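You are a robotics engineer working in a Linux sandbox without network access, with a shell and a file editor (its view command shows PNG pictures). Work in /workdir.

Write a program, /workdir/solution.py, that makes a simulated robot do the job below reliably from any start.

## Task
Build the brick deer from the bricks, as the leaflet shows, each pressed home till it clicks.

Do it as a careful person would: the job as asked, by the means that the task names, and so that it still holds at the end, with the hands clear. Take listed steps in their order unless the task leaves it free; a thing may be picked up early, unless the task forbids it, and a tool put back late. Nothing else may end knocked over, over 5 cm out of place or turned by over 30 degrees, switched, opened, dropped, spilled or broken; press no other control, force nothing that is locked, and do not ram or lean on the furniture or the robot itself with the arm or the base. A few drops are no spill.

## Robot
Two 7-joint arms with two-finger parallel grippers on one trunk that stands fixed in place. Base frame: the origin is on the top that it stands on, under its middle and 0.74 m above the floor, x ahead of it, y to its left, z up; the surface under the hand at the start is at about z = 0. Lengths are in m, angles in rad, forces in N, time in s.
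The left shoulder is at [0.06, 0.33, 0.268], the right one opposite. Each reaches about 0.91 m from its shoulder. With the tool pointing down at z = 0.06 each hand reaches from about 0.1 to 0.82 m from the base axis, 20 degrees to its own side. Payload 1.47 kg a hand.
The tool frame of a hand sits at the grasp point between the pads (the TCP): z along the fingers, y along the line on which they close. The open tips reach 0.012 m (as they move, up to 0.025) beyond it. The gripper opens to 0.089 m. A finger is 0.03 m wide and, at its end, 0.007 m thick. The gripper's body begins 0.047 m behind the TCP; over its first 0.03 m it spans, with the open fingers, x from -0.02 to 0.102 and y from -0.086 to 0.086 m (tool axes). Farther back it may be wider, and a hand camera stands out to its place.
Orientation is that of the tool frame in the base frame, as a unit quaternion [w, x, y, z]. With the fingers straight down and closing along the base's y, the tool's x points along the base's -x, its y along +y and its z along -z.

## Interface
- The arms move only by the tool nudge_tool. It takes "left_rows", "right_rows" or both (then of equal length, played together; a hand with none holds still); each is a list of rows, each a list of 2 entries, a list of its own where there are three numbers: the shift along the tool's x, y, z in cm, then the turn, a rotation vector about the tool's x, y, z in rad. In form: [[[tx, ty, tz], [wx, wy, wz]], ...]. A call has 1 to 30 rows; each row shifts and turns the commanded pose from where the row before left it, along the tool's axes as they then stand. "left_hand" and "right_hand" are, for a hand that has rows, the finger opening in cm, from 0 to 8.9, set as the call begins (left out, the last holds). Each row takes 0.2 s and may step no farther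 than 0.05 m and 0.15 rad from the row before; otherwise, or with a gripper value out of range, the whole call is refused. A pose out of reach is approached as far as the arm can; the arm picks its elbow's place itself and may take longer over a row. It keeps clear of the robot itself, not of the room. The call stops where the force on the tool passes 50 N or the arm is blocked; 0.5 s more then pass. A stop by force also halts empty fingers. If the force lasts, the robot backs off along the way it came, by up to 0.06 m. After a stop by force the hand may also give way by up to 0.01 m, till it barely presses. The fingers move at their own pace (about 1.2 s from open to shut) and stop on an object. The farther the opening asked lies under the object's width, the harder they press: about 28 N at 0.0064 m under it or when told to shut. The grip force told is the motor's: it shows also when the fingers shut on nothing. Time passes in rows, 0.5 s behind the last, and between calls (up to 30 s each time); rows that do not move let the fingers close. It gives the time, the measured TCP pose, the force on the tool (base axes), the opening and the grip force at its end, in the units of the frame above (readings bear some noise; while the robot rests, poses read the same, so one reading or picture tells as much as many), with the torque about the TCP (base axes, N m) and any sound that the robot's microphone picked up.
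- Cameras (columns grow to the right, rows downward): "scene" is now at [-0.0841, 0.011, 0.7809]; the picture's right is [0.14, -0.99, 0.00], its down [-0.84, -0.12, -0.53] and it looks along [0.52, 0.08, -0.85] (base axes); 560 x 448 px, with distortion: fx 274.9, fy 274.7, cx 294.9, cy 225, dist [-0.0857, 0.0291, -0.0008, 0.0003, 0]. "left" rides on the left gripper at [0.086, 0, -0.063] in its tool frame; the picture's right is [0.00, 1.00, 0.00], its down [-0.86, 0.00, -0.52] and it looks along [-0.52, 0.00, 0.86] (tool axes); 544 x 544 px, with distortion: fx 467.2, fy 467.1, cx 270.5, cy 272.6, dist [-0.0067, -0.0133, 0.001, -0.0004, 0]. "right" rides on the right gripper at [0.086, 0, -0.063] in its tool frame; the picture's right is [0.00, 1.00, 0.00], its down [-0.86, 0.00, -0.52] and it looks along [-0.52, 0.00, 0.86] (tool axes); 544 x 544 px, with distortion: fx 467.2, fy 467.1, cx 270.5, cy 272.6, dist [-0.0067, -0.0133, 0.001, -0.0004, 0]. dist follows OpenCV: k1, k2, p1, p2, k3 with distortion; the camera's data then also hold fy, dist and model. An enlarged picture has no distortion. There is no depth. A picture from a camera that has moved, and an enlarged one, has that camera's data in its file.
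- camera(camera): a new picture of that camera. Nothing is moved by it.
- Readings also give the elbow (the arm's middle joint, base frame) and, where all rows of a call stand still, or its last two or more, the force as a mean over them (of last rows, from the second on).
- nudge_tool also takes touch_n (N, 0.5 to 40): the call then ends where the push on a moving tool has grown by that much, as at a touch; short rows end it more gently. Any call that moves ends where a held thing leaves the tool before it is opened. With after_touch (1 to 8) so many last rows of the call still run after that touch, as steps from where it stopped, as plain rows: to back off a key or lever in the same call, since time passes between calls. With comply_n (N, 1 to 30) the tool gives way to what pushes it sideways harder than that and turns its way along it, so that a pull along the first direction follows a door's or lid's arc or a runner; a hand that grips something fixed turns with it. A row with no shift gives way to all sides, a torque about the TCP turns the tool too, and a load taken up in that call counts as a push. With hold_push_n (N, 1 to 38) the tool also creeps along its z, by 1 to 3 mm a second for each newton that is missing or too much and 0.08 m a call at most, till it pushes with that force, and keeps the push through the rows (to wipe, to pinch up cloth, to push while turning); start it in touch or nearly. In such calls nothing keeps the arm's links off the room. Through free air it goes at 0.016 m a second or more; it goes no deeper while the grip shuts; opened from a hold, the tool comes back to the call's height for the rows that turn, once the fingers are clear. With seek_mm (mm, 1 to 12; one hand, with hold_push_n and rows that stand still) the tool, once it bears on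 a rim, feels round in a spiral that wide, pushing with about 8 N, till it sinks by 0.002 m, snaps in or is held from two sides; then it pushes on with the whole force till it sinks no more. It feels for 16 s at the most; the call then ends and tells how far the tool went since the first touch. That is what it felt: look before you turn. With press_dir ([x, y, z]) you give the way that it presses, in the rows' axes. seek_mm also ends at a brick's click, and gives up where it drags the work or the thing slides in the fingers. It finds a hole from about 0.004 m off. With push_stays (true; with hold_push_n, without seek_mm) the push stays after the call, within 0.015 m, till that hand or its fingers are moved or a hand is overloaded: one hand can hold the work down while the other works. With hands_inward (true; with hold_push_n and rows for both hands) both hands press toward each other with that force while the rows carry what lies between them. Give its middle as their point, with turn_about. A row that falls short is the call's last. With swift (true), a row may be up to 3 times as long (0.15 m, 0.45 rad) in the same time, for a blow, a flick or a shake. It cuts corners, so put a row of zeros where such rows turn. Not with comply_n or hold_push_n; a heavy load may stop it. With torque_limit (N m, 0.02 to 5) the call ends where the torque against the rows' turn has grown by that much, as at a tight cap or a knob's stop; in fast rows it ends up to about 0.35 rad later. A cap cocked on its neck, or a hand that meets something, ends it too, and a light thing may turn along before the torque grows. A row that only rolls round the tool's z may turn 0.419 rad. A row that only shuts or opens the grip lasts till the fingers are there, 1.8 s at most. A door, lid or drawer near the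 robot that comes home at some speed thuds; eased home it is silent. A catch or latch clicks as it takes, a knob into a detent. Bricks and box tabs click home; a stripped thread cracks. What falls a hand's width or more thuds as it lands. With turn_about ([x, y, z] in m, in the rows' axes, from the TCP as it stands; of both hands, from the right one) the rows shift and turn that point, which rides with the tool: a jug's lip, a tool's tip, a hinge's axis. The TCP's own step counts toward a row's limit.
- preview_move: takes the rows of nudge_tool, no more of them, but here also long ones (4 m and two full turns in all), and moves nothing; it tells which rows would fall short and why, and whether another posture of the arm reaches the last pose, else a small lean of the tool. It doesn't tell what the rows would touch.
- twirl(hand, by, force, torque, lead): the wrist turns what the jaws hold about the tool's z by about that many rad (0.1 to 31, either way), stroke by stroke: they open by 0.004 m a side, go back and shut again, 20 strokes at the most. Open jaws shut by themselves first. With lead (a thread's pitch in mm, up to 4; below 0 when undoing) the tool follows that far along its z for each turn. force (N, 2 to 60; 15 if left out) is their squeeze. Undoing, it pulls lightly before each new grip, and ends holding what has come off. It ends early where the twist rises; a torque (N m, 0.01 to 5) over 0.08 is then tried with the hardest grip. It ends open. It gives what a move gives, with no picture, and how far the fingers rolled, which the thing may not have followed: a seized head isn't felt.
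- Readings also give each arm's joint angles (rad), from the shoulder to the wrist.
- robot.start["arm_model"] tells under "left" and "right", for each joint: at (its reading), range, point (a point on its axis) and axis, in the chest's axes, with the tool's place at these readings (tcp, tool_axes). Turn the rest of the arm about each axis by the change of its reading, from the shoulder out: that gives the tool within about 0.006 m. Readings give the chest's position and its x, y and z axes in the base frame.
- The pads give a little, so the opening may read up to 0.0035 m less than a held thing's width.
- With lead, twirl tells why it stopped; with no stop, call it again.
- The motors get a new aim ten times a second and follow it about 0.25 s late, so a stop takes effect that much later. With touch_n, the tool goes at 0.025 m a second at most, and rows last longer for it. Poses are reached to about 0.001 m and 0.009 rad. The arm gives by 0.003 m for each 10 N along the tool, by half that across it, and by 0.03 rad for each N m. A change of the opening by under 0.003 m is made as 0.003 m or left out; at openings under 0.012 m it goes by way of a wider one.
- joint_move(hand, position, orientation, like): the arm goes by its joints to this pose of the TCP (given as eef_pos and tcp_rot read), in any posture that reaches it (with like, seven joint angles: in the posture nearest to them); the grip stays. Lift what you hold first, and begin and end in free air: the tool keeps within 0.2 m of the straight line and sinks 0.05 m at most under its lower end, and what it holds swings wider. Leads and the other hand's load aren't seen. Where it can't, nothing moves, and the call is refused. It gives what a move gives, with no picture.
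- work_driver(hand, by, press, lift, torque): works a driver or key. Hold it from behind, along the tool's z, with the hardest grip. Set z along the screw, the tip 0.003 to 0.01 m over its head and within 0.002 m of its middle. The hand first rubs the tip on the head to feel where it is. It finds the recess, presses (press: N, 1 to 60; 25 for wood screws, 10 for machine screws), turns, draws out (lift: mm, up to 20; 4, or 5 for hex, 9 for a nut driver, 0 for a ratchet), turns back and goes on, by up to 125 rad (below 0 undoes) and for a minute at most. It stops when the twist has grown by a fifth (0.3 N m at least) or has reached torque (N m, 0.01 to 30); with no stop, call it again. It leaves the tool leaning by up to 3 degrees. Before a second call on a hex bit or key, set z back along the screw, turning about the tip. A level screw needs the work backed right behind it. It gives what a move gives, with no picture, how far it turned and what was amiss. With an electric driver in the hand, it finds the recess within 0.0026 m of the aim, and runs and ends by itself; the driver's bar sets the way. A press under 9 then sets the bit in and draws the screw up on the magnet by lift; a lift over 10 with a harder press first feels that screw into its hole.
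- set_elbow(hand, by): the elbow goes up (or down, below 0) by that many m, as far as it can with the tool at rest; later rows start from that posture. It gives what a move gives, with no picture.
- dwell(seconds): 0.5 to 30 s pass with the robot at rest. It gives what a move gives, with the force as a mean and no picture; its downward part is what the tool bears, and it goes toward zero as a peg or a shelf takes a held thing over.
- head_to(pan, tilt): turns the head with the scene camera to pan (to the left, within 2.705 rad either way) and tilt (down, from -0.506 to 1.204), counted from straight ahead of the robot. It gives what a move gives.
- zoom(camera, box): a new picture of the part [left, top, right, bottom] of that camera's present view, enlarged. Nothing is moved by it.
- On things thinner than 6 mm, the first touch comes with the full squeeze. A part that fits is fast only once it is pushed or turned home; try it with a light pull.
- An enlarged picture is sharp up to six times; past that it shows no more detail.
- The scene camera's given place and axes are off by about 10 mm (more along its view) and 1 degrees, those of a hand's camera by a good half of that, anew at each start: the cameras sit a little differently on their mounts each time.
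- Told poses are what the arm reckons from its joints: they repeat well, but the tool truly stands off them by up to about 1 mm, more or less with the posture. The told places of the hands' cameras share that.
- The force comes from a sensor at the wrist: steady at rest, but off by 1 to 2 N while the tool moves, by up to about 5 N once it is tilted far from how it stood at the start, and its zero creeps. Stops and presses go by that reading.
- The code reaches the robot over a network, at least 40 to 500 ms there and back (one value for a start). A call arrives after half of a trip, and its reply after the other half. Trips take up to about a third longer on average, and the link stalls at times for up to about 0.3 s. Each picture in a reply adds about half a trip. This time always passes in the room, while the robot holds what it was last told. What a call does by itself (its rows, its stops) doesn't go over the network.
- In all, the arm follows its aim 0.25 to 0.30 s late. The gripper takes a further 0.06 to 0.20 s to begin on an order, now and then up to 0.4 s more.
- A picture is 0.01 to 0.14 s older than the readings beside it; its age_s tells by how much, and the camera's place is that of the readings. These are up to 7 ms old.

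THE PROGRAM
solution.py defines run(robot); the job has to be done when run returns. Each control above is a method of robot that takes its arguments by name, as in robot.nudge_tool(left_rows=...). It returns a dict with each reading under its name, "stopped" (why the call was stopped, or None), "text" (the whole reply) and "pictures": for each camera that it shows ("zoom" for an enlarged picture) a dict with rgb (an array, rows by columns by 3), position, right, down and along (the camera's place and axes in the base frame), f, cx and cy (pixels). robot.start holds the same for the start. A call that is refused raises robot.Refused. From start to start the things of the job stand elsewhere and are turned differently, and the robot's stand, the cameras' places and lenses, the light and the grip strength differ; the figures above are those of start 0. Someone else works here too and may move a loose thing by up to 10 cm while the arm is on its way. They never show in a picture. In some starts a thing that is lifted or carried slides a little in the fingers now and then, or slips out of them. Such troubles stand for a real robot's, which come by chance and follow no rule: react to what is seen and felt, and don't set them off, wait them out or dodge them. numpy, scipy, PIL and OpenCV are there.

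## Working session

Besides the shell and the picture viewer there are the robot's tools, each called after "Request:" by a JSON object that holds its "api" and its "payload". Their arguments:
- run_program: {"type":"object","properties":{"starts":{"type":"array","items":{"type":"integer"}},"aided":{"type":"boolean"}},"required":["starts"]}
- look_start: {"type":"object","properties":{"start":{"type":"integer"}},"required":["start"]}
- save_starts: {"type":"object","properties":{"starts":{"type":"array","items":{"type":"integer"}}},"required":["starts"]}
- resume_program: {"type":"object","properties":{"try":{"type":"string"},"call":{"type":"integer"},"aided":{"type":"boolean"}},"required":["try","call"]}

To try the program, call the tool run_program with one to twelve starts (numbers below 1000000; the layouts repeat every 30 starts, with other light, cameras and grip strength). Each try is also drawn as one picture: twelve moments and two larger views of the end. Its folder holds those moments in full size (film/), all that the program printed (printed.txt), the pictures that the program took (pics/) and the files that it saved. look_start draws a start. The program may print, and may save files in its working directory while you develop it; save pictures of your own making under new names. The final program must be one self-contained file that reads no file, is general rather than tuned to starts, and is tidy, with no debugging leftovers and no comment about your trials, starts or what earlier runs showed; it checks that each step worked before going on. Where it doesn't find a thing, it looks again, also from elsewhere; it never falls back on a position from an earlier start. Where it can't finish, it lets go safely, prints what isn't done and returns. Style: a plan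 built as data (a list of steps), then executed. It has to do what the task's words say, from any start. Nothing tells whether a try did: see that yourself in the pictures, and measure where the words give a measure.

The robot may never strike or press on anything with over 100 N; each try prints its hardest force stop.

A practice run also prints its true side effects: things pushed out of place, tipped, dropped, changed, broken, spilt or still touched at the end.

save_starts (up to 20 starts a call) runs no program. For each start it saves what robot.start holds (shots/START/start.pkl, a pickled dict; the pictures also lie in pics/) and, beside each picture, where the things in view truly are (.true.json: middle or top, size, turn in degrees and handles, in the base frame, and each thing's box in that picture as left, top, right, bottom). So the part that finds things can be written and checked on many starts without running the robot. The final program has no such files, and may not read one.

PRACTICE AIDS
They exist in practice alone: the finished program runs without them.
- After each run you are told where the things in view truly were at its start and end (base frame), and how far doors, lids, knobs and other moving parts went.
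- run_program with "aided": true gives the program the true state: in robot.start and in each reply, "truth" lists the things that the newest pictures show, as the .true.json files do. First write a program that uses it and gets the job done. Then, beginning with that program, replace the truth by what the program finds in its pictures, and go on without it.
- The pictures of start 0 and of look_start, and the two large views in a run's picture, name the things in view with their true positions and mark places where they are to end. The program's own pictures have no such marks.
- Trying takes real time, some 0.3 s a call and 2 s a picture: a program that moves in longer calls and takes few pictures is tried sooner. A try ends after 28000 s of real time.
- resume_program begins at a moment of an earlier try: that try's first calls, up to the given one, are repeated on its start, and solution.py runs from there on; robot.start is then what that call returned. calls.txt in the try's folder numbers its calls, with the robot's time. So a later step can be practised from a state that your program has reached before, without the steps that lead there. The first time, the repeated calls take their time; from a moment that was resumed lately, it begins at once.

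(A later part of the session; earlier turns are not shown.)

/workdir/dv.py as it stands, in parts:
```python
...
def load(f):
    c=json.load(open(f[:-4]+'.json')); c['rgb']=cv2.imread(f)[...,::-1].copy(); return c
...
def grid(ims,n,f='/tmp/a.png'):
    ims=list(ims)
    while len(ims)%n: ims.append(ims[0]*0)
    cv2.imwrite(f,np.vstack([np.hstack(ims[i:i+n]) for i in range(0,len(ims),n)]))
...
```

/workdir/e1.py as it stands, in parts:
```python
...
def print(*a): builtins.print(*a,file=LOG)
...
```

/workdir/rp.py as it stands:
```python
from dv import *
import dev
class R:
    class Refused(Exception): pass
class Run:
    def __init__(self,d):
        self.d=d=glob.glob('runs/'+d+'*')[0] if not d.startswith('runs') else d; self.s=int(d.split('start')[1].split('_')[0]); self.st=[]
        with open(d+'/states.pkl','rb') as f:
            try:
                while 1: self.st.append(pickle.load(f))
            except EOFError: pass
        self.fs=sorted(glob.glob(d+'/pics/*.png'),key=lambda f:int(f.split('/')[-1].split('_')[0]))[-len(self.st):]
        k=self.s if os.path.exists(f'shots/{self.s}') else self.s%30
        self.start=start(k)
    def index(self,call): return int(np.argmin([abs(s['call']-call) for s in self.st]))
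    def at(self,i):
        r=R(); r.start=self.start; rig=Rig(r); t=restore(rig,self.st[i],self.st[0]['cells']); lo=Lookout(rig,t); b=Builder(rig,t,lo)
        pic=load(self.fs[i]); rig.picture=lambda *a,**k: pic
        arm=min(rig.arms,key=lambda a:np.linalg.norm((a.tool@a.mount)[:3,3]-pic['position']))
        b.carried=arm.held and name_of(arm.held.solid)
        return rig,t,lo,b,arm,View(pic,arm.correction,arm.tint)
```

Request:
{"api": "run_program", "payload": {"starts": [155,156,157,159,160,161,162,163,164,165,166,167]}}

```text
start 155: the program ran to its end; ended at 768 s after 390 calls; force stops 0; side effects: none; picture: runs/040_start155/film.png
truly, at the start (base frame, m): green base plate middle [0.477, -0.175, 0.005], turned 59.0 degrees; black two-by-two brick middle [0.398, -0.037, 0.012], turned -20.0 degrees; black two-by-two brick middle [0.364, 0.04, 0.012], turned 156.0 degrees; brown two-by-two brick middle [0.42, 0.09, 0.012], turned -169.0 degrees; brown two-by-two brick middle [0.247, 0.048, 0.012], turned 79.0 degrees; brown two-by-six brick middle [0.783, -0.003, 0.012], turned -15.0 degrees; white two-by-two sloped brick middle [0.615, -0.003, 0.012], turned -36.0 degrees; white two-by-two brick middle [0.161, 0.165, 0.012], turned 127.0 degrees; brown two-by-two brick middle [0.404, 0.169, 0.012], turned -75.0 degrees; brown two-by-three brick middle [0.292, -0.082, 0.012], turned -135.0 degrees; brown two-by-four building plate middle [0.245, 0.132, 0.005], turned -126.0 degrees; beige one-by-two brick middle [0.105, -0.038, 0.012], turned -118.0 degrees; beige one-by-two brick middle [0.607, -0.18, 0.012], turned 17.0 degrees; beige one-by-four building plate middle [0.623, -0.11, 0.005], turned 147.0 degrees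; beige one-by-four building plate middle [0.18, -0.1, 0.005], turned 66.0 degrees; leaflet middle [0.418, 0.337, 0.133], turned -1.0 degrees
truly, at the end (base frame, m): green base plate middle [0.47, -0.174, 0.005], turned 59.0 degrees; black two-by-two brick middle [0.487, -0.147, 0.018], turned -31.0 degrees; black two-by-two brick middle [0.454, -0.202, 0.018], turned -30.0 degrees; brown two-by-two brick middle [0.487, -0.147, 0.037], turned 59.0 degrees; brown two-by-two brick middle [0.454, -0.202, 0.037], turned -31.0 degrees; brown two-by-six brick middle [0.47, -0.174, 0.057], turned -121.0 degrees; white two-by-two sloped brick middle [0.454, -0.202, 0.076], turned 59.0 degrees; white two-by-two brick middle [0.156, 0.244, 0.012], turned 130.0 degrees; brown two-by-two brick middle [0.404, 0.169, 0.012], turned -75.0 degrees; brown two-by-three brick middle [0.292, -0.082, 0.012], turned -135.0 degrees; brown two-by-four building plate middle [0.245, 0.132, 0.005], turned -126.0 degrees; beige one-by-two brick middle [0.105, -0.038, 0.012], turned -118.0 degrees; beige one-by-two brick middle [0.607, -0.18, 0.012], turned 17.0 degrees; beige one-by-four building plate middle [0.623, -0.11, 0.005], turned 147.0 degrees; beige one-by-four building plate middle [0.18, -0.1, 0.005], turned 66.0 degrees
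chest: the white 2x2 is not where it was
chest: no hand can reach a white 2x2
chest: no hand can reach a white 2x2
chest: no hand can reach a white 2x2
chest: no hand can reach a white 2x2
chest: no hand can reach a white 2x2
chest: no hand can reach a white 2x2
chest: no hand can reach a white 2x2
chest: no hand can reach a white 2x2
chest: no hand can reach a white 2x2
chest: no hand can reach a white 2x2
chest: no hand can reach a white 2x2
chest: no hand can reach a white 2x2
chest: no hand can reach a white 2x2
chest: no hand can reach a white 2x2
chest: no hand can reach a white 2x2
Not done: chest, neck, head, brow, right antler's stem, left antler's stem, right antler's top, left antler's top, firming the tail, firming the left antler's top

start 156: the program ran to its end; ended at 1067 s after 691 calls; force stops 0; side effects: none; picture: runs/040_start156/film.png
truly, at the start (base frame, m): green base plate middle [0.449, 0.006, 0.005], turned -2.0 degrees; black two-by-two brick middle [0.452, 0.1, 0.012], turned -164.0 degrees; black two-by-two brick middle [0.202, -0.24, 0.012], turned 140.0 degrees; brown two-by-two brick middle [0.605, -0.063, 0.012], turned -86.0 degrees; brown two-by-two brick middle [0.106, 0.191, 0.012], turned -21.0 degrees; brown two-by-six brick middle [0.691, -0.02, 0.012], turned 126.0 degrees; white two-by-two sloped brick middle [0.02, -0.116, 0.012], turned -102.0 degrees; white two-by-two brick middle [0.309, 0.048, 0.012], turned -19.0 degrees; brown two-by-two brick middle [0.158, -0.091, 0.012], turned 99.0 degrees; brown two-by-three brick middle [0.296, 0.132, 0.012], turned 35.0 degrees; brown two-by-four building plate middle [0.793, -0.018, 0.005], turned -45.0 degrees; beige one-by-two brick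 middle [0.343, -0.174, 0.012], turned 47.0 degrees; beige one-by-two brick middle [0.593, -0.248, 0.012], turned 50.0 degrees; beige one-by-four building plate middle [0.521, -0.188, 0.005], turned -142.0 degrees; beige one-by-four building plate middle [0.466, -0.106, 0.005], turned -73.0 degrees; leaflet middle [0.421, 0.302, 0.133], turned -3.0 degrees
truly, at the end (base frame, m): green base plate middle [0.437, 0.005, 0.005], turned -2.0 degrees; black two-by-two brick middle [0.469, 0.004, 0.018], turned 178.0 degrees; black two-by-two brick middle [0.405, 0.007, 0.018], turned 178.0 degrees; brown two-by-two brick middle [0.469, 0.004, 0.037], turned -93.0 degrees; brown two-by-two brick middle [0.405, 0.007, 0.037], turned 178.0 degrees; brown two-by-six brick middle [0.437, 0.005, 0.057], turned -3.0 degrees; white two-by-two sloped brick middle [0.469, 0.004, 0.076], turned 177.0 degrees; white two-by-two brick middle [0.405, 0.007, 0.076], turned 177.0 degrees; brown two-by-two brick middle [0.405, 0.007, 0.095], turned 87.0 degrees; brown two-by-three brick middle [0.397, 0.007, 0.114], turned -2.0 degrees; brown two-by-four building plate middle [0.405, 0.006, 0.127], turned -92.0 degrees; beige one-by-two brick middle [0.406, 0.03, 0.14], turned -3.0 degrees; beige one-by-two brick middle [0.404, -0.018, 0.14], turned -2.0 degrees; beige one-by-four building plate middle [0.406, 0.03, 0.153], turned -3.0 degrees; beige one-by-four building plate middle [0.404, -0.018, 0.152], turned -2.0 degrees
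front leg: the brown 2x2 is not where it was
The deer is built.

start 157: the program ran to its end; ended at 1128 s after 733 calls; force stops 0; side effects: none; picture: runs/040_start157/film.png
truly, at the start (base frame, m): green base plate middle [0.471, -0.024, 0.005], turned -15.0 degrees; black two-by-two brick middle [0.481, 0.128, 0.012], turned 50.0 degrees; black two-by-two brick middle [0.004, 0.174, 0.012], turned 94.0 degrees; brown two-by-two brick middle [0.551, 0.079, 0.012], turned -90.0 degrees; brown two-by-two brick middle [0.122, -0.225, 0.012], turned -144.0 degrees; brown two-by-six brick middle [0.642, 0.133, 0.012], turned 94.0 degrees; white two-by-two sloped brick middle [0.288, 0.079, 0.012], turned 114.0 degrees; white two-by-two brick middle [0.286, -0.056, 0.012], turned 31.0 degrees; brown two-by-two brick middle [0.153, 0.092, 0.012], turned 120.0 degrees; brown two-by-three brick middle [0.152, 0.215, 0.012], turned 50.0 degrees; brown two-by-four building plate middle [0.611, -0.017, 0.005], turned -141.0 degrees; beige one-by-two brick middle [0.174, -0.18, 0.012], turned 177.0 degrees; beige one-by-two brick middle [0.521, -0.168, 0.012], turned 125.0 degrees; beige one-by-four building plate middle [0.457, -0.202, 0.005], turned 7.0 degrees; beige one-by-four building plate middle [0.273, 0.011, 0.005], turned 29.0 degrees; leaflet middle [0.452, 0.329, 0.133], turned -4.0 degrees
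truly, at the end (base frame, m): green base plate middle [0.46, -0.018, 0.005], turned -14.0 degrees; black two-by-two brick middle [0.491, -0.026, 0.018], turned -14.0 degrees; black two-by-two brick middle [0.429, -0.01, 0.018], turned 76.0 degrees; brown two-by-two brick middle [0.491, -0.026, 0.037], turned -14.0 degrees; brown two-by-two brick middle [0.428, -0.01, 0.095], turned 166.0 degrees; brown two-by-six brick middle [0.46, -0.018, 0.057], turned 166.0 degrees; white two-by-two sloped brick middle [0.491, -0.026, 0.076], turned 166.0 degrees; white two-by-two brick middle [0.428, -0.01, 0.076], turned 76.0 degrees; brown two-by-two brick middle [0.429, -0.01, 0.037], turned -104.0 degrees; brown two-by-three brick middle [0.421, -0.008, 0.114], turned 166.0 degrees; brown two-by-four building plate middle [0.428, -0.01, 0.127], turned -104.0 degrees; beige one-by-two brick middle [0.423, -0.033, 0.14], turned 166.0 degrees; beige one-by-two brick middle [0.434, 0.014, 0.14], turned 166.0 degrees; beige one-by-four building plate middle [0.423, -0.033, 0.153], turned -14.0 degrees; beige one-by-four building plate middle [0.434, 0.014, 0.153], turned -14.0 degrees
front hoof: there is no clear way for the right arm
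front hoof: there is no clear way for the right arm
front hoof: there is no clear way for the right arm
front hoof: there is no clear way for the right arm
front hoof: there is no clear way for the right arm
front hoof: there is no clear way for the right arm
front hoof: there is no clear way for the right arm
front hoof: there is no clear way for the right arm
front hoof: there is no clear way for the right arm
front hoof: there is no clear way for the right arm
brow: the brick is not in the left hand
The deer is built.

start 159: the program ran to its end; ended at 1089 s after 752 calls; force stops 0; side effects: none; picture: runs/040_start159/film.png
truly, at the start (base frame, m): green base plate middle [0.288, -0.253, 0.005], turned 172.0 degrees; black two-by-two brick middle [0.417, -0.101, 0.012], turned 166.0 degrees; black two-by-two brick middle [0.165, -0.115, 0.012], turned -48.0 degrees; brown two-by-two brick middle [0.449, -0.373, 0.012], turned 56.0 degrees; brown two-by-two brick middle [0.169, 0.154, 0.012], turned -65.0 degrees; brown two-by-six brick middle [0.387, -0.484, 0.012], turned -84.0 degrees; white two-by-two sloped brick middle [0.061, 0.17, 0.012], turned 110.0 degrees; white two-by-two brick middle [0.185, 0.094, 0.012], turned -45.0 degrees; brown two-by-two brick middle [0.16, -0.014, 0.012], turned -36.0 degrees; brown two-by-three brick middle [0.11, 0.086, 0.012], turned -135.0 degrees; brown two-by-four building plate middle [0.051, -0.197, 0.005], turned -43.0 degrees; beige one-by-two brick middle [0.02, 0.119, 0.012], turned -139.0 degrees; beige one-by-two brick middle [0.461, -0.257, 0.012], turned -164.0 degrees; beige one-by-four building plate middle [0.464, -0.32, 0.005], turned 138.0 degrees; beige one-by-four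 building plate middle [-0.088, -0.148, 0.005], turned 116.0 degrees; leaflet middle [0.586, -0.04, 0.133], turned -42.0 degrees
truly, at the end (base frame, m): green base plate middle [0.274, -0.252, 0.005], turned 172.0 degrees; black two-by-two brick middle [0.305, -0.257, 0.018], turned 172.0 degrees; black two-by-two brick middle [0.242, -0.248, 0.018], turned 172.0 degrees; brown two-by-two brick middle [0.305, -0.257, 0.037], turned -8.0 degrees; brown two-by-two brick middle [0.242, -0.248, 0.095], turned -98.0 degrees; brown two-by-six brick middle [0.274, -0.253, 0.057], turned -8.0 degrees; white two-by-two sloped brick middle [0.305, -0.257, 0.076], turned 172.0 degrees; white two-by-two brick middle [0.242, -0.248, 0.076], turned -8.0 degrees; brown two-by-two brick middle [0.242, -0.248, 0.037], turned -8.0 degrees; brown two-by-three brick middle [0.234, -0.247, 0.114], turned 172.0 degrees; brown two-by-four building plate middle [0.242, -0.248, 0.127], turned 82.0 degrees; beige one-by-two brick middle [0.238, -0.272, 0.14], turned 172.0 degrees; beige one-by-two brick middle [0.245, -0.225, 0.14], turned 172.0 degrees; beige one-by-four building plate middle [0.245, -0.225, 0.153], turned 172.0 degrees; beige one-by-four building plate middle [0.238, -0.272, 0.153], turned -8.0 degrees
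The deer is built.

start 160: the program ran to its end; ended at 1349 s after 805 calls; force stops 0; side effects: none; picture: runs/040_start160/film.png
truly, at the start (base frame, m): green base plate middle [0.403, -0.14, 0.005], turned -168.0 degrees; black two-by-two brick middle [0.577, 0.044, 0.012], turned 169.0 degrees; black two-by-two brick middle [0.244, 0.009, 0.012], turned 120.0 degrees; brown two-by-two brick middle [0.712, -0.013, 0.012], turned 60.0 degrees; brown two-by-two brick middle [0.479, 0.066, 0.012], turned -175.0 degrees; brown two-by-six brick middle [0.644, 0.041, 0.012], turned -75.0 degrees; white two-by-two sloped brick middle [0.305, 0.012, 0.012], turned -14.0 degrees; white two-by-two brick middle [0.087, 0.021, 0.012], turned -65.0 degrees; brown two-by-two brick middle [0.395, -0.017, 0.012], turned -50.0 degrees; brown two-by-three brick middle [0.192, 0.152, 0.012], turned 126.0 degrees; brown two-by-four building plate middle [0.796, -0.139, 0.005], turned 110.0 degrees; beige one-by-two brick middle [0.306, 0.1, 0.012], turned -65.0 degrees; beige one-by-two brick middle [0.627, -0.162, 0.012], turned -8.0 degrees; beige one-by-four building plate middle [0.473, -0.033, 0.005], turned -178.0 degrees; beige one-by-four building plate middle [0.098, 0.181, 0.005], turned -110.0 degrees; leaflet middle [0.377, 0.353, 0.133], turned -3.0 degrees
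truly, at the end (base frame, m): green base plate middle [0.387, -0.143, 0.005], turned -166.0 degrees; black two-by-two brick middle [0.356, -0.151, 0.018], turned 104.0 degrees; black two-by-two brick middle [0.418, -0.136, 0.018], turned 104.0 degrees; brown two-by-two brick middle [0.418, -0.135, 0.095], turned -166.0 degrees; brown two-by-two brick middle [0.418, -0.135, 0.037], turned -166.0 degrees; brown two-by-six brick middle [0.387, -0.143, 0.057], turned -166.0 degrees; white two-by-two sloped brick middle [0.356, -0.151, 0.076], turned 14.0 degrees; white two-by-two brick middle [0.418, -0.135, 0.076], turned 14.0 degrees; brown two-by-two brick middle [0.356, -0.151, 0.037], turned -76.0 degrees; brown two-by-three brick middle [0.426, -0.133, 0.114], turned -166.0 degrees; brown two-by-four building plate middle [0.418, -0.135, 0.127], turned -76.0 degrees; beige one-by-two brick middle [0.413, -0.112, 0.14], turned 14.0 degrees; beige one-by-two brick middle [0.424, -0.158, 0.14], turned -166.0 degrees; beige one-by-four building plate middle [0.424, -0.158, 0.153], turned 14.0 degrees; beige one-by-four building plate middle [0.413, -0.112, 0.153], turned 14.0 degrees
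neck: the left arm was stopped: stopped (left hand): the held thing left the tool; the commanded pose is now the measured one
The deer is built.

start 161: the program ran to its end; ended at 1064 s after 701 calls; force stops 0; side effects: none; picture: runs/040_start161/film.png
truly, at the start (base frame, m): green base plate middle [0.371, -0.14, 0.005], turned 16.0 degrees; black two-by-two brick middle [0.464, 0.037, 0.012], turned -75.0 degrees; black two-by-two brick middle [0.765, -0.003, 0.012], turned 41.0 degrees; brown two-by-two brick middle [0.215, -0.078, 0.012], turned 143.0 degrees; brown two-by-two brick middle [0.586, 0.139, 0.012], turned 39.0 degrees; brown two-by-six brick middle [0.63, -0.033, 0.012], turned -96.0 degrees; white two-by-two sloped brick middle [0.754, -0.19, 0.012], turned -152.0 degrees; white two-by-two brick middle [0.579, 0.207, 0.012], turned -121.0 degrees; brown two-by-two brick middle [0.789, 0.099, 0.012], turned -157.0 degrees; brown two-by-three brick middle [0.782, -0.077, 0.012], turned -6.0 degrees; brown two-by-four building plate middle [0.366, 0.074, 0.005], turned -70.0 degrees; beige one-by-two brick middle [0.64, 0.243, 0.012], turned -96.0 degrees; beige one-by-two brick middle [0.201, 0.108, 0.012], turned 31.0 degrees; beige one-by-four building plate middle [0.394, -0.022, 0.005], turned 69.0 degrees; beige one-by-four building plate middle [0.525, 0.196, 0.005], turned 98.0 degrees; leaflet middle [0.484, -0.351, 0.133], turned 180.0 degrees
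truly, at the end (base frame, m): green base plate middle [0.36, -0.128, 0.005], turned 15.0 degrees; black two-by-two brick middle [0.33, -0.136, 0.018], turned -75.0 degrees; black two-by-two brick middle [0.391, -0.119, 0.018], turned -165.0 degrees; brown two-by-two brick middle [0.33, -0.136, 0.037], turned -75.0 degrees; brown two-by-two brick middle [0.391, -0.119, 0.037], turned 15.0 degrees; brown two-by-six brick middle [0.36, -0.127, 0.057], turned 15.0 degrees; white two-by-two sloped brick middle [0.329, -0.136, 0.076], turned 15.0 degrees; white two-by-two brick middle [0.391, -0.119, 0.076], turned -165.0 degrees; brown two-by-two brick middle [0.391, -0.119, 0.095], turned 105.0 degrees; brown two-by-three brick middle [0.399, -0.116, 0.114], turned 15.0 degrees; brown two-by-four building plate middle [0.391, -0.119, 0.127], turned 105.0 degrees; beige one-by-two brick middle [0.398, -0.142, 0.14], turned -165.0 degrees; beige one-by-two brick middle [0.385, -0.095, 0.14], turned 15.0 degrees; beige one-by-four building plate middle [0.385, -0.095, 0.152], turned 15.0 degrees; beige one-by-four building plate middle [0.398, -0.142, 0.153], turned 16.0 degrees
The deer is built.

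start 162: the program ran to its end; ended at 1346 s after 834 calls; force stops 0; side effects: none; picture: runs/040_start162/film.png
truly, at the start (base frame, m): green base plate middle [0.201, -0.08, 0.005], turned -22.0 degrees; black two-by-two brick middle [0.078, 0.181, 0.012], turned -46.0 degrees; black two-by-two brick middle [0.595, 0.365, 0.012], turned 169.0 degrees; brown two-by-two brick middle [0.296, 0.207, 0.012], turned 58.0 degrees; brown two-by-two brick middle [0.513, 0.15, 0.012], turned -125.0 degrees; brown two-by-six brick middle [0.37, -0.015, 0.012], turned 113.0 degrees; white two-by-two sloped brick middle [0.188, 0.125, 0.012], turned -39.0 degrees; white two-by-two brick middle [0.194, 0.37, 0.012], turned -64.0 degrees; brown two-by-two brick middle [0.408, 0.392, 0.012], turned 13.0 degrees; brown two-by-three brick middle [0.489, 0.062, 0.012], turned 115.0 degrees; brown two-by-four building plate middle [0.412, 0.112, 0.005], turned -94.0 degrees; beige one-by-two brick middle [0.252, 0.347, 0.012], turned 88.0 degrees; beige one-by-two brick middle [0.275, 0.037, 0.012], turned -148.0 degrees; beige one-by-four building plate middle [0.112, 0.107, 0.005], turned 160.0 degrees; beige one-by-four building plate middle [0.348, 0.292, 0.005], turned 0.0 degrees; leaflet middle [0.51, -0.141, 0.133], turned -135.0 degrees
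truly, at the end (base frame, m): green base plate middle [0.191, -0.072, 0.005], turned -21.0 degrees; black two-by-two brick middle [0.221, -0.084, 0.018], turned -111.0 degrees; black two-by-two brick middle [0.161, -0.06, 0.018], turned -21.0 degrees; brown two-by-two brick middle [0.161, -0.06, 0.037], turned 69.0 degrees; brown two-by-two brick middle [0.161, -0.06, 0.095], turned -21.0 degrees; brown two-by-six brick middle [0.191, -0.072, 0.057], turned 159.0 degrees; white two-by-two sloped brick middle [0.221, -0.084, 0.076], turned 159.0 degrees; white two-by-two brick middle [0.161, -0.06, 0.076], turned 69.0 degrees; brown two-by-two brick middle [0.221, -0.084, 0.037], turned 69.0 degrees; brown two-by-three brick middle [0.154, -0.058, 0.114], turned -21.0 degrees; brown two-by-four building plate middle [0.161, -0.06, 0.127], turned -111.0 degrees; beige one-by-two brick middle [0.152, -0.083, 0.14], turned 159.0 degrees; beige one-by-two brick middle [0.17, -0.038, 0.14], turned 159.0 degrees; beige one-by-four building plate middle [0.152, -0.083, 0.153], turned 159.0 degrees; beige one-by-four building plate middle [0.17, -0.038, 0.153], turned 158.0 degrees
chest: the way down is not clear
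The deer is built.

start 163: the program ran to its end; ended at 1109 s after 717 calls; force stops 0; side effects: none; picture: runs/040_start163/film.png
truly, at the start (base frame, m): green base plate middle [0.473, -0.078, 0.005], turned -178.0 degrees; black two-by-two brick middle [0.242, 0.169, 0.012], turned -46.0 degrees; black two-by-two brick middle [0.771, -0.004, 0.012], turned -126.0 degrees; brown two-by-two brick middle [0.393, 0.17, 0.012], turned 53.0 degrees; brown two-by-two brick middle [0.722, -0.218, 0.012], turned 67.0 degrees; brown two-by-six brick middle [0.302, -0.081, 0.012], turned -36.0 degrees; white two-by-two sloped brick middle [0.891, -0.204, 0.012], turned 79.0 degrees; white two-by-two brick middle [0.809, -0.085, 0.012], turned -123.0 degrees; brown two-by-two brick middle [0.678, -0.149, 0.012], turned -126.0 degrees; brown two-by-three brick middle [0.55, 0.019, 0.012], turned 44.0 degrees; brown two-by-four building plate middle [0.195, -0.043, 0.005], turned 82.0 degrees; beige one-by-two brick middle [0.676, -0.041, 0.012], turned -150.0 degrees; beige one-by-two brick middle [0.49, 0.078, 0.012], turned 12.0 degrees; beige one-by-four building plate middle [0.466, 0.158, 0.005], turned 96.0 degrees; beige one-by-four building plate middle [0.64, 0.194, 0.005], turned -158.0 degrees; leaflet middle [0.446, -0.335, 0.133], turned -172.0 degrees
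truly, at the end (base frame, m): green base plate middle [0.462, -0.082, 0.005], turned -177.0 degrees; black two-by-two brick middle [0.43, -0.084, 0.018], turned 3.0 degrees; black two-by-two brick middle [0.494, -0.081, 0.018], turned 93.0 degrees; brown two-by-two brick middle [0.494, -0.081, 0.095], turned 93.0 degrees; brown two-by-two brick middle [0.494, -0.081, 0.037], turned 3.0 degrees; brown two-by-six brick middle [0.462, -0.082, 0.057], turned -177.0 degrees; white two-by-two sloped brick middle [0.43, -0.084, 0.076], turned 3.0 degrees; white two-by-two brick middle [0.494, -0.081, 0.076], turned 3.0 degrees; brown two-by-two brick middle [0.43, -0.084, 0.037], turned 3.0 degrees; brown two-by-three brick middle [0.502, -0.08, 0.114], turned 3.0 degrees; brown two-by-four building plate middle [0.494, -0.081, 0.127], turned 93.0 degrees; beige one-by-two brick middle [0.493, -0.056, 0.14], turned 3.0 degrees; beige one-by-two brick middle [0.495, -0.104, 0.14], turned 3.0 degrees; beige one-by-four building plate middle [0.493, -0.056, 0.152], turned 3.0 degrees; beige one-by-four building plate middle [0.495, -0.104, 0.153], turned 3.0 degrees
hind hoof: the black 2x2 is not where it was
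The deer is built.

start 164: the program ran to its end; ended at 1123 s after 758 calls; force stops 0; side effects: none; picture: runs/040_start164/film.png
truly, at the start (base frame, m): green base plate middle [0.349, 0.333, 0.005], turned 65.0 degrees; black two-by-two brick middle [0.032, 0.155, 0.012], turned 167.0 degrees; black two-by-two brick middle [0.415, 0.243, 0.012], turned 106.0 degrees; brown two-by-two brick middle [0.148, -0.009, 0.012], turned -130.0 degrees; brown two-by-two brick middle [0.699, 0.191, 0.012], turned -94.0 degrees; brown two-by-six brick middle [0.467, 0.164, 0.012], turned 95.0 degrees; white two-by-two sloped brick middle [0.352, 0.152, 0.012], turned 123.0 degrees; white two-by-two brick middle [0.49, 0.302, 0.012], turned 19.0 degrees; brown two-by-two brick middle [0.659, 0.382, 0.012], turned -19.0 degrees; brown two-by-three brick middle [0.635, 0.527, 0.012], turned 125.0 degrees; brown two-by-four building plate middle [0.281, 0.027, 0.005], turned 143.0 degrees; beige one-by-two brick middle [0.137, 0.144, 0.012], turned 86.0 degrees; beige one-by-four building plate middle [0.276, 0.126, 0.005], turned -60.0 degrees; beige one-by-four building plate middle [0.605, 0.257, 0.005], turned -126.0 degrees; leaflet middle [0.541, -0.063, 0.133], turned -144.0 degrees
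truly, at the end (base frame, m): green base plate middle [0.327, 0.329, 0.005], turned 63.0 degrees; black two-by-two brick middle [0.342, 0.358, 0.018], turned -117.0 degrees; black two-by-two brick middle [0.313, 0.301, 0.018], turned 63.0 degrees; brown two-by-two brick middle [0.341, 0.358, 0.095], turned -117.0 degrees; brown two-by-two brick middle [0.342, 0.358, 0.037], turned 63.0 degrees; brown two-by-six brick middle [0.327, 0.329, 0.057], turned 63.0 degrees; white two-by-two sloped brick middle [0.312, 0.301, 0.076], turned 63.0 degrees; white two-by-two brick middle [0.341, 0.358, 0.076], turned 63.0 degrees; brown two-by-two brick middle [0.312, 0.301, 0.037], turned -27.0 degrees; brown two-by-three brick middle [0.345, 0.365, 0.114], turned -117.0 degrees; brown two-by-four building plate middle [0.341, 0.358, 0.127], turned 153.0 degrees; beige one-by-two brick middle [0.362, 0.347, 0.14], turned 63.0 degrees; beige one-by-two brick middle [0.319, 0.369, 0.14], turned 63.0 degrees; beige one-by-four building plate middle [0.319, 0.369, 0.152], turned 63.0 degrees; beige one-by-four building plate middle [0.362, 0.347, 0.153], turned 63.0 degrees
chest: the white 2x2 is not where it was
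left antler's stem: the way down is not clear
The deer is built.

start 165: the program ran to its end; ended at 1165 s after 744 calls; force stops 0; side effects: none; picture: runs/040_start165/film.png
truly, at the start (base frame, m): green base plate middle [0.285, 0.231, 0.005], turned -130.0 degrees; black two-by-two brick middle [0.471, 0.14, 0.012], turned -108.0 degrees; black two-by-two brick middle [0.677, 0.145, 0.012], turned 113.0 degrees; brown two-by-two brick middle [0.013, 0.193, 0.012], turned 10.0 degrees; brown two-by-two brick middle [0.444, 0.522, 0.012], turned -22.0 degrees; brown two-by-six brick middle [0.165, -0.063, 0.012], turned 106.0 degrees; white two-by-two sloped brick middle [0.337, 0.073, 0.012], turned -57.0 degrees; white two-by-two brick middle [0.555, 0.512, 0.012], turned -150.0 degrees; brown two-by-two brick middle [0.3, 0.404, 0.012], turned -122.0 degrees; brown two-by-three brick middle [0.451, 0.345, 0.012], turned -34.0 degrees; brown two-by-four building plate middle [0.233, 0.06, 0.005], turned -144.0 degrees; beige one-by-two brick middle [0.652, 0.464, 0.012], turned 11.0 degrees; beige one-by-two brick middle [0.294, -0.013, 0.012], turned -36.0 degrees; beige one-by-four building plate middle [0.402, 0.12, 0.005], turned -28.0 degrees; beige one-by-four building plate middle [0.367, 0.345, 0.005], turned 140.0 degrees; leaflet middle [0.502, -0.074, 0.133], turned -142.0 degrees
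truly, at the end (base frame, m): green base plate middle [0.276, 0.228, 0.005], turned -130.0 degrees; black two-by-two brick middle [0.255, 0.203, 0.018], turned 140.0 degrees; black two-by-two brick middle [0.297, 0.252, 0.018], turned -40.0 degrees; brown two-by-two brick middle [0.296, 0.252, 0.095], turned 140.0 degrees; brown two-by-two brick middle [0.255, 0.203, 0.037], turned 50.0 degrees; brown two-by-six brick middle [0.276, 0.228, 0.057], turned 50.0 degrees; white two-by-two sloped brick middle [0.255, 0.203, 0.076], turned 50.0 degrees; white two-by-two brick middle [0.296, 0.252, 0.076], turned 140.0 degrees; brown two-by-two brick middle [0.296, 0.252, 0.037], turned 140.0 degrees; brown two-by-three brick middle [0.301, 0.259, 0.114], turned -130.0 degrees; brown two-by-four building plate middle [0.296, 0.253, 0.127], turned 140.0 degrees; beige one-by-two brick middle [0.278, 0.268, 0.14], turned 50.0 degrees; beige one-by-two brick middle [0.314, 0.237, 0.14], turned 50.0 degrees; beige one-by-four building plate middle [0.314, 0.237, 0.153], turned -130.0 degrees; beige one-by-four building plate middle [0.278, 0.268, 0.153], turned 50.0 degrees
hind hoof: the black 2x2 is not where it was
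The deer is built.

start 166: the program ran to its end; ended at 1078 s after 729 calls; force stops 0; side effects: none; picture: runs/040_start166/film.png
truly, at the start (base frame, m): green base plate middle [0.312, -0.015, 0.005], turned 98.0 degrees; black two-by-two brick middle [0.286, -0.288, 0.012], turned -138.0 degrees; black two-by-two brick middle [0.425, 0.102, 0.012], turned -152.0 degrees; brown two-by-two brick middle [0.469, -0.157, 0.012], turned 3.0 degrees; brown two-by-two brick middle [0.164, 0.107, 0.012], turned 142.0 degrees; brown two-by-six brick middle [0.427, -0.239, 0.012], turned -134.0 degrees; white two-by-two sloped brick middle [0.488, 0.252, 0.012], turned -180.0 degrees; white two-by-two brick middle [0.348, 0.188, 0.012], turned 84.0 degrees; brown two-by-two brick middle [0.414, 0.024, 0.012], turned 37.0 degrees; brown two-by-three brick middle [0.355, 0.339, 0.012], turned 116.0 degrees; brown two-by-four building plate middle [0.174, -0.271, 0.005], turned 111.0 degrees; beige one-by-two brick middle [0.173, 0.04, 0.012], turned 107.0 degrees; beige one-by-two brick middle [0.264, -0.203, 0.012], turned 179.0 degrees; beige one-by-four building plate middle [0.372, -0.373, 0.005], turned -91.0 degrees; beige one-by-four building plate middle [0.196, -0.102, 0.005], turned -13.0 degrees; leaflet middle [0.644, -0.043, 0.133], turned -90.0 degrees
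truly, at the end (base frame, m): green base plate middle [0.304, -0.014, 0.005], turned 96.0 degrees; black two-by-two brick middle [0.308, -0.046, 0.018], turned -174.0 degrees; black two-by-two brick middle [0.301, 0.018, 0.018], turned 96.0 degrees; brown two-by-two brick middle [0.3, 0.018, 0.095], turned -174.0 degrees; brown two-by-two brick middle [0.301, 0.018, 0.037], turned -84.0 degrees; brown two-by-six brick middle [0.304, -0.014, 0.057], turned -84.0 degrees; white two-by-two sloped brick middle [0.308, -0.046, 0.076], turned 96.0 degrees; white two-by-two brick middle [0.3, 0.018, 0.076], turned -174.0 degrees; brown two-by-two brick middle [0.308, -0.046, 0.037], turned 6.0 degrees; brown two-by-three brick middle [0.299, 0.026, 0.114], turned -84.0 degrees; brown two-by-four building plate middle [0.3, 0.018, 0.127], turned 6.0 degrees; beige one-by-two brick middle [0.276, 0.015, 0.14], turned 96.0 degrees; beige one-by-two brick middle [0.324, 0.021, 0.14], turned 96.0 degrees; beige one-by-four building plate middle [0.276, 0.015, 0.152], turned -84.0 degrees; beige one-by-four building plate middle [0.324, 0.021, 0.153], turned -84.0 degrees
The deer is built.

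start 167: the program ran to its end; ended at 3537 s after 1632 calls; force stops 0; side effects: none; picture: runs/040_start167/film.png
truly, at the start (base frame, m): green base plate middle [0.398, -0.082, 0.005], turned -83.0 degrees; black two-by-two brick middle [0.607, 0.086, 0.012], turned 25.0 degrees; black two-by-two brick middle [0.249, -0.033, 0.012], turned 17.0 degrees; brown two-by-two brick middle [0.423, 0.176, 0.012], turned -89.0 degrees; brown two-by-two brick middle [0.22, 0.128, 0.012], turned -63.0 degrees; brown two-by-six brick middle [0.684, 0.213, 0.012], turned -4.0 degrees; white two-by-two sloped brick middle [0.109, -0.184, 0.012], turned 155.0 degrees; white two-by-two brick middle [0.246, -0.13, 0.012], turned -46.0 degrees; brown two-by-two brick middle [0.163, 0.115, 0.012], turned 170.0 degrees; brown two-by-three brick middle [0.024, 0.15, 0.012], turned -143.0 degrees; brown two-by-four building plate middle [0.738, -0.07, 0.005], turned -29.0 degrees; beige one-by-two brick middle [0.297, 0.105, 0.012], turned -99.0 degrees; beige one-by-two brick middle [0.547, -0.122, 0.012], turned -45.0 degrees; beige one-by-four building plate middle [0.651, -0.094, 0.005], turned 123.0 degrees; beige one-by-four building plate middle [0.094, -0.017, 0.005], turned -87.0 degrees; leaflet middle [0.376, 0.34, 0.133], turned -7.0 degrees
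truly, at the end (base frame, m): 
body: the left arm was stopped: stopped (left hand): the held thing left the tool; the commanded pose is now the measured one
tail: the brick is not in the left hand
right antler's stem: the right arm was stopped: stopped (right hand): the held thing left the tool; the commanded pose is now the measured one
right antler's stem: the brick is not in the right hand
left antler's stem: no beige 1x2 is to be found
left antler's stem: no beige 1x2 is to be found
left antler's stem: no beige 1x2 is to be found
left antler's stem: no beige 1x2 is to be found
left antler's stem: no beige 1x2 is to be found
left antler's stem: no beige 1x2 is to be found
left antler's stem: no beige 1x2 is to be found
left antler's stem: no beige 1x2 is to be found
left antler's stem: no beige 1x2 is to be found
left antler's stem: no hand can reach a beige 1x2
left antler's stem: no beige 1x2 is to be found
left antler's stem: no beige 1x2 is to be found
left antler's stem: no beige 1x2 is to be found
left antler's stem: no beige 1x2 is to be found
left antler's stem: no beige 1x2 is to be found
Not done: left antler's stem, right antler's top, left antler's top, firming the tail, firming the left antler's top
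```

```bash
cd /workdir && cp -r src src_040; grep -c CRASH runs/040*/log.txt | grep -v ":0"; grep -h "  lean" runs/040*/log.txt | awk 'NR%2==0' | cut -c1-80; awk '/STEP right antler.s stem/{p=1} p' runs/040_start167/log.txt | grep -v "^  at\|press\|seat \|touch\|settle\|travel" | cut -c1-130 | head -70
```

```text
  lean [ 0.16 -0.33 -0.03 -0.06 -0.02 -0.03] 0.74 859
  lean [ 0.49 -0.79 -0.09  0.03 -0.08  0.33] 0.74 845
  lean [ 0.74 -0.35  0.33 -0.13  0.04 -0.36] 0.71 822
  lean [-1.75  0.46 -0.03 -0.36  0.12 -0.09] 0.8 753
  lean [-0.06 -0.93  0.13 -0.58  0.08 -0.13] 0.78 859
  lean [ 0.76 -0.03 -0.33 -0.37 -0.11 -0.07] 0.68 830
  lean [-0.1  -0.32  0.41 -0.38  0.09  0.09] 0.8 734
  lean [ 0.02 -0.13 -0.44 -0.53 -0.28 -0.08] 0.76 844
  lean [-0.1   0.4   0.02  0.18 -0.14  0.09] 0.76 737
  lean [-0.75 -0.02 -0.04 -0.59 -0.09 -0.3 ] 0.72 852
STEP right antler's stem call 513
 take beige 1x2 right [297.68 104.66  -0.05   0.02   0.02  81.35] (0, 0, -1) to None lean -0.0 0.032 0.0
  survey right 1 0 known 4 green 0.0
  moved by [-0.23 -0.36  0.01] from survey [ 0.86 -2.04 -0.42]
  gripped 0.0316 [-0.24  0.24 -0.06 -0.45  0.15 -0.24] [ 0.2 -0.1  0.2]
   HEARD 526 joint_move stopped (right hand): the held thing left the tool; the commanded pose is now the measured one ['heard: th
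SETBACK the right arm was stopped: stopped (right hand): the held thing left the tool; the commanded pose is now the measured one
STEP right antler's stem call 526
  LOST at [380.1   15.2  197.1  149.05 100.51   0.18] 0.0
  survey left 0 3 known 3 green 0.0
   ledge 0.068 [0.83 0.79 0.76 0.78] [13 13 13 13]
   ledge 0.087 [0.95 0.95] [13 13]
   ledge 0.126 [0.78 0.77] [13 13]
   ledge 0.132 [0.73 0.86 0.79 0.89 0.78 0.86 0.84 0.89] [13 13 13 13 13 13 13 13]
  survey left 2 1 known 4 green 0.0
 take beige 1x2 right [433.53  28.46   7.59 -74.8  -54.62  53.82] (0, 1, 0) to (0, 0, -1) lean 1.0 0.032 2.31
  survey right 0 3 known 4 green 0.0
  moved by [-0.07 -0.14  0.16] from survey [ 1.42 -0.02 -0.02]
  gripped 0.0316 [ 0.36 -0.8   0.4   0.05 -0.41  0.27] [ 1.5 -1.   1.2]
 lay [388.83 117.9    0.     0.     0.    88.1 ] (0, 0, -1) -0.55
  survey right 0 2 known 3 green 0.0
   HEARD 551 nudge_tool stopped in row 14 (right hand): the force on the tool changed by as much as was asked; the commanded pose 
  laid [-0.41 -0.5  -1.45  0.14 -0.18  0.08] [-0.8 -0.8 -0.6]
STEP right antler's stem call 554
 take beige 1x2 right [388.83 117.9    0.     0.     0.    88.1 ] (0, 0, -1) to None lean -0.0 0.032 0.0
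  survey right 1 1 known 4 green 0.0
  moved by [-0.29 -0.26  0.23] from survey [1.05 0.88 1.41]
  gripped 0.0316 [ 0.82  0.87 -0.12 -0.23  0.   -0.26] [ 0.  -0.4  0.2]
   HEARD 563 nudge_tool stopped in row 2 (right hand): the held thing left the tool; the commanded pose is now the measured one []
SETBACK the brick is not in the right hand
STEP right antler's stem call 563
  LOST at [389.1  117.5  116.9  179.86  -3.06   0.18] 0.0
  survey right 0 1 known 3 green 0.0
  survey left 1 0 known 3 green 0.0
  survey left 0 1 known 3 green 0.0
  survey left 0 3 known 3 green 0.0
  survey left 0 1 known 3 green 0.0
  survey left 2 1 known 3 green 0.0
  survey right 0 2 known 3 green 0.0
  survey left 0 1 known 3 green 0.0
  survey left 0 2 known 3 green 0.0
   ledge 0.068 [0.81 0.76 0.81 0.83] [13 13 13 13]
   ledge 0.087 [0.94 0.97] [13 13]
   ledge 0.126 [0.76 0.66] [13 13]
   ledge 0.132 [0.63 0.87 0.82 0.88 0.84 0.86 0.8  0.86] [13 13 13 13 13 13 13 13]
  survey left 1 1 known 3 green 0.0
   ledge 0.068 [0.83 0.86 0.71 0.72] [13 13 13 13]
   ledge 0.087 [0.89 0.72] [13 13]
   ledge 0.126 [0.81 0.82] [13 13]
   ledge 0.132 [0.85 0.8  0.83 0.85 0.82 0.81 0.76 0.83] [13 13 13 13 13 13 13 13]
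  survey right 0 1 known 3 green 0.0
  survey left 0 2 known 3 green 0.0
  survey right 0 1 known 3 green 0.0
  survey left 1 0 known 3 green 0.0
  survey right 0 1 known 3 green 0.0
  survey left 0 1 known 3 green 0.0
  survey left 0 1 known 3 green 0.0
  survey left 0 1 known 3 green 0.0
 take beige 1x2 left [ 547.18 -122.34    0.04   -0.02   -0.01  134.56] (0, 0, -1) to None lean 0.0 0.032 0.35
  survey left 1 1 known 3 green 0.0
  moved by [ 0.29  0.03 -0.07] from survey [0.19 0.28 0.22]
  gripped 0.0316 [ 0.17  0.03 -0.37 -0.21 -0.09  0.27] [ 0.2  0.6 -0.6]
  held [-1.88  0.66  1.36  0.02  0.57 -0.32] 0.81
  survey left 0 0 known 2 green 0.0
  held [-0.17 -0.06 -0.26  0.01  0.79 -0.05] 0.75
  held [-0.37 -0.02  0.2   0.02  0.76 -0.15] 0.74
   HEARD 660 nudge_tool None ['heard: click']
   ease [0.5 0.3 0.3] -0.05 True
  survey left 0 1 known 2 green 0.0
  confirm 119 0.89
```

```bash
cd /workdir && cat > t55.py <<'P'
from rp import *
r=Run('runs/040_start167'); ims=[]
for c in (557,566,568,571):
    i=r.index(c); rig,t,lo,b,arm,view=r.at(i); im=view.rgb.copy(); cv2.putText(im,str(r.st[i]['call']),(2,24),0,.9,(0,255,255)); ims.append(cv2.resize(im,(420,420)))
sc=[i for i,f in enumerate(r.fs) if 'scene' in f and r.st[i]['call']>560]
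print([r.st[i]['call'] for i in sc])
for i in (sc[0],sc[-1]):
    im=load(r.fs[i])['rgb']; ims.append(cv2.resize(np.asarray(im)[60:400,120:460],(420,420),interpolation=cv2.INTER_CUBIC))
grid(ims,3)
P
python3 t55.py; grep -n "def grid" -A8 dv.py; grep -n "HEARD.*thud" runs/040_start167/log.txt | cut -c1-20; grep -n "no hand" -B6 runs/040_start167/log.txt | cut -c1-120
```

```text
[582, 688, 749, 815, 877, 932, 998, 1055, 1123, 1178, 1242, 1272, 1332, 1385, 1451, 1515, 1584]
11:def grid(ims,n,f='/tmp/a.png'):
12-    ims=list(ims)
13-    while len(ims)%n: ims.append(ims[0]*0)
14-    cv2.imwrite(f,np.vstack([np.hstack(ims[i:i+n]) for i in range(0,len(ims),n)]))
15-def p6(T): return np.r_[T[:3,3]*1000,np.degrees(turn_of(T))].round(2)
16-NAMES={'black two-by-two brick':'black 2x2','brown two-by-two brick':'brown 2x2','white two-by-two brick':'white 2x2','white two-by-two sloped brick':'white slope','brown two-by-three brick':'brown 2x3','brown two-by-six brick':'brown 2x6','brown two-by-four building plate':'brown 2x4 plate','beige one-by-two brick':'beige 1x2','beige one-by-four building plate':'beige 1x4 plate','green base plate':'base'}
17-def truth(s):
18-    th={}
19-    for k in [s]+[int(d.split('/')[1]) for d in glob.glob('shots/*') if int(d.split('/')[1])%30==s%30]:
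187:   HEARD 204 joi
470:   HEARD 526 joi
1128-   ledge 0.068 [0.76 0.66 0.77 0.67] [13 13 13 13]
1129-   ledge 0.087 [0.88 0.65] [13 13]
1130-   ledge 0.126 [0.76 0.7 ] [12 13]
1131-   ledge 0.132 [0.59 0.38 0.7  0.75 0.71 0.69] [10 10 13 13 13 13]
1132-   ledge 0.151 [0.79 0.85] [13 13]
1133-   perched [ 31.96 -24.26 131.29   0.02  -0.96  -0.58] 0.91 [ 30.65 -24.6  132.29  -0.15   2.24   0.37] 0.85
1134:SETBACK no hand can reach a beige 1x2
```

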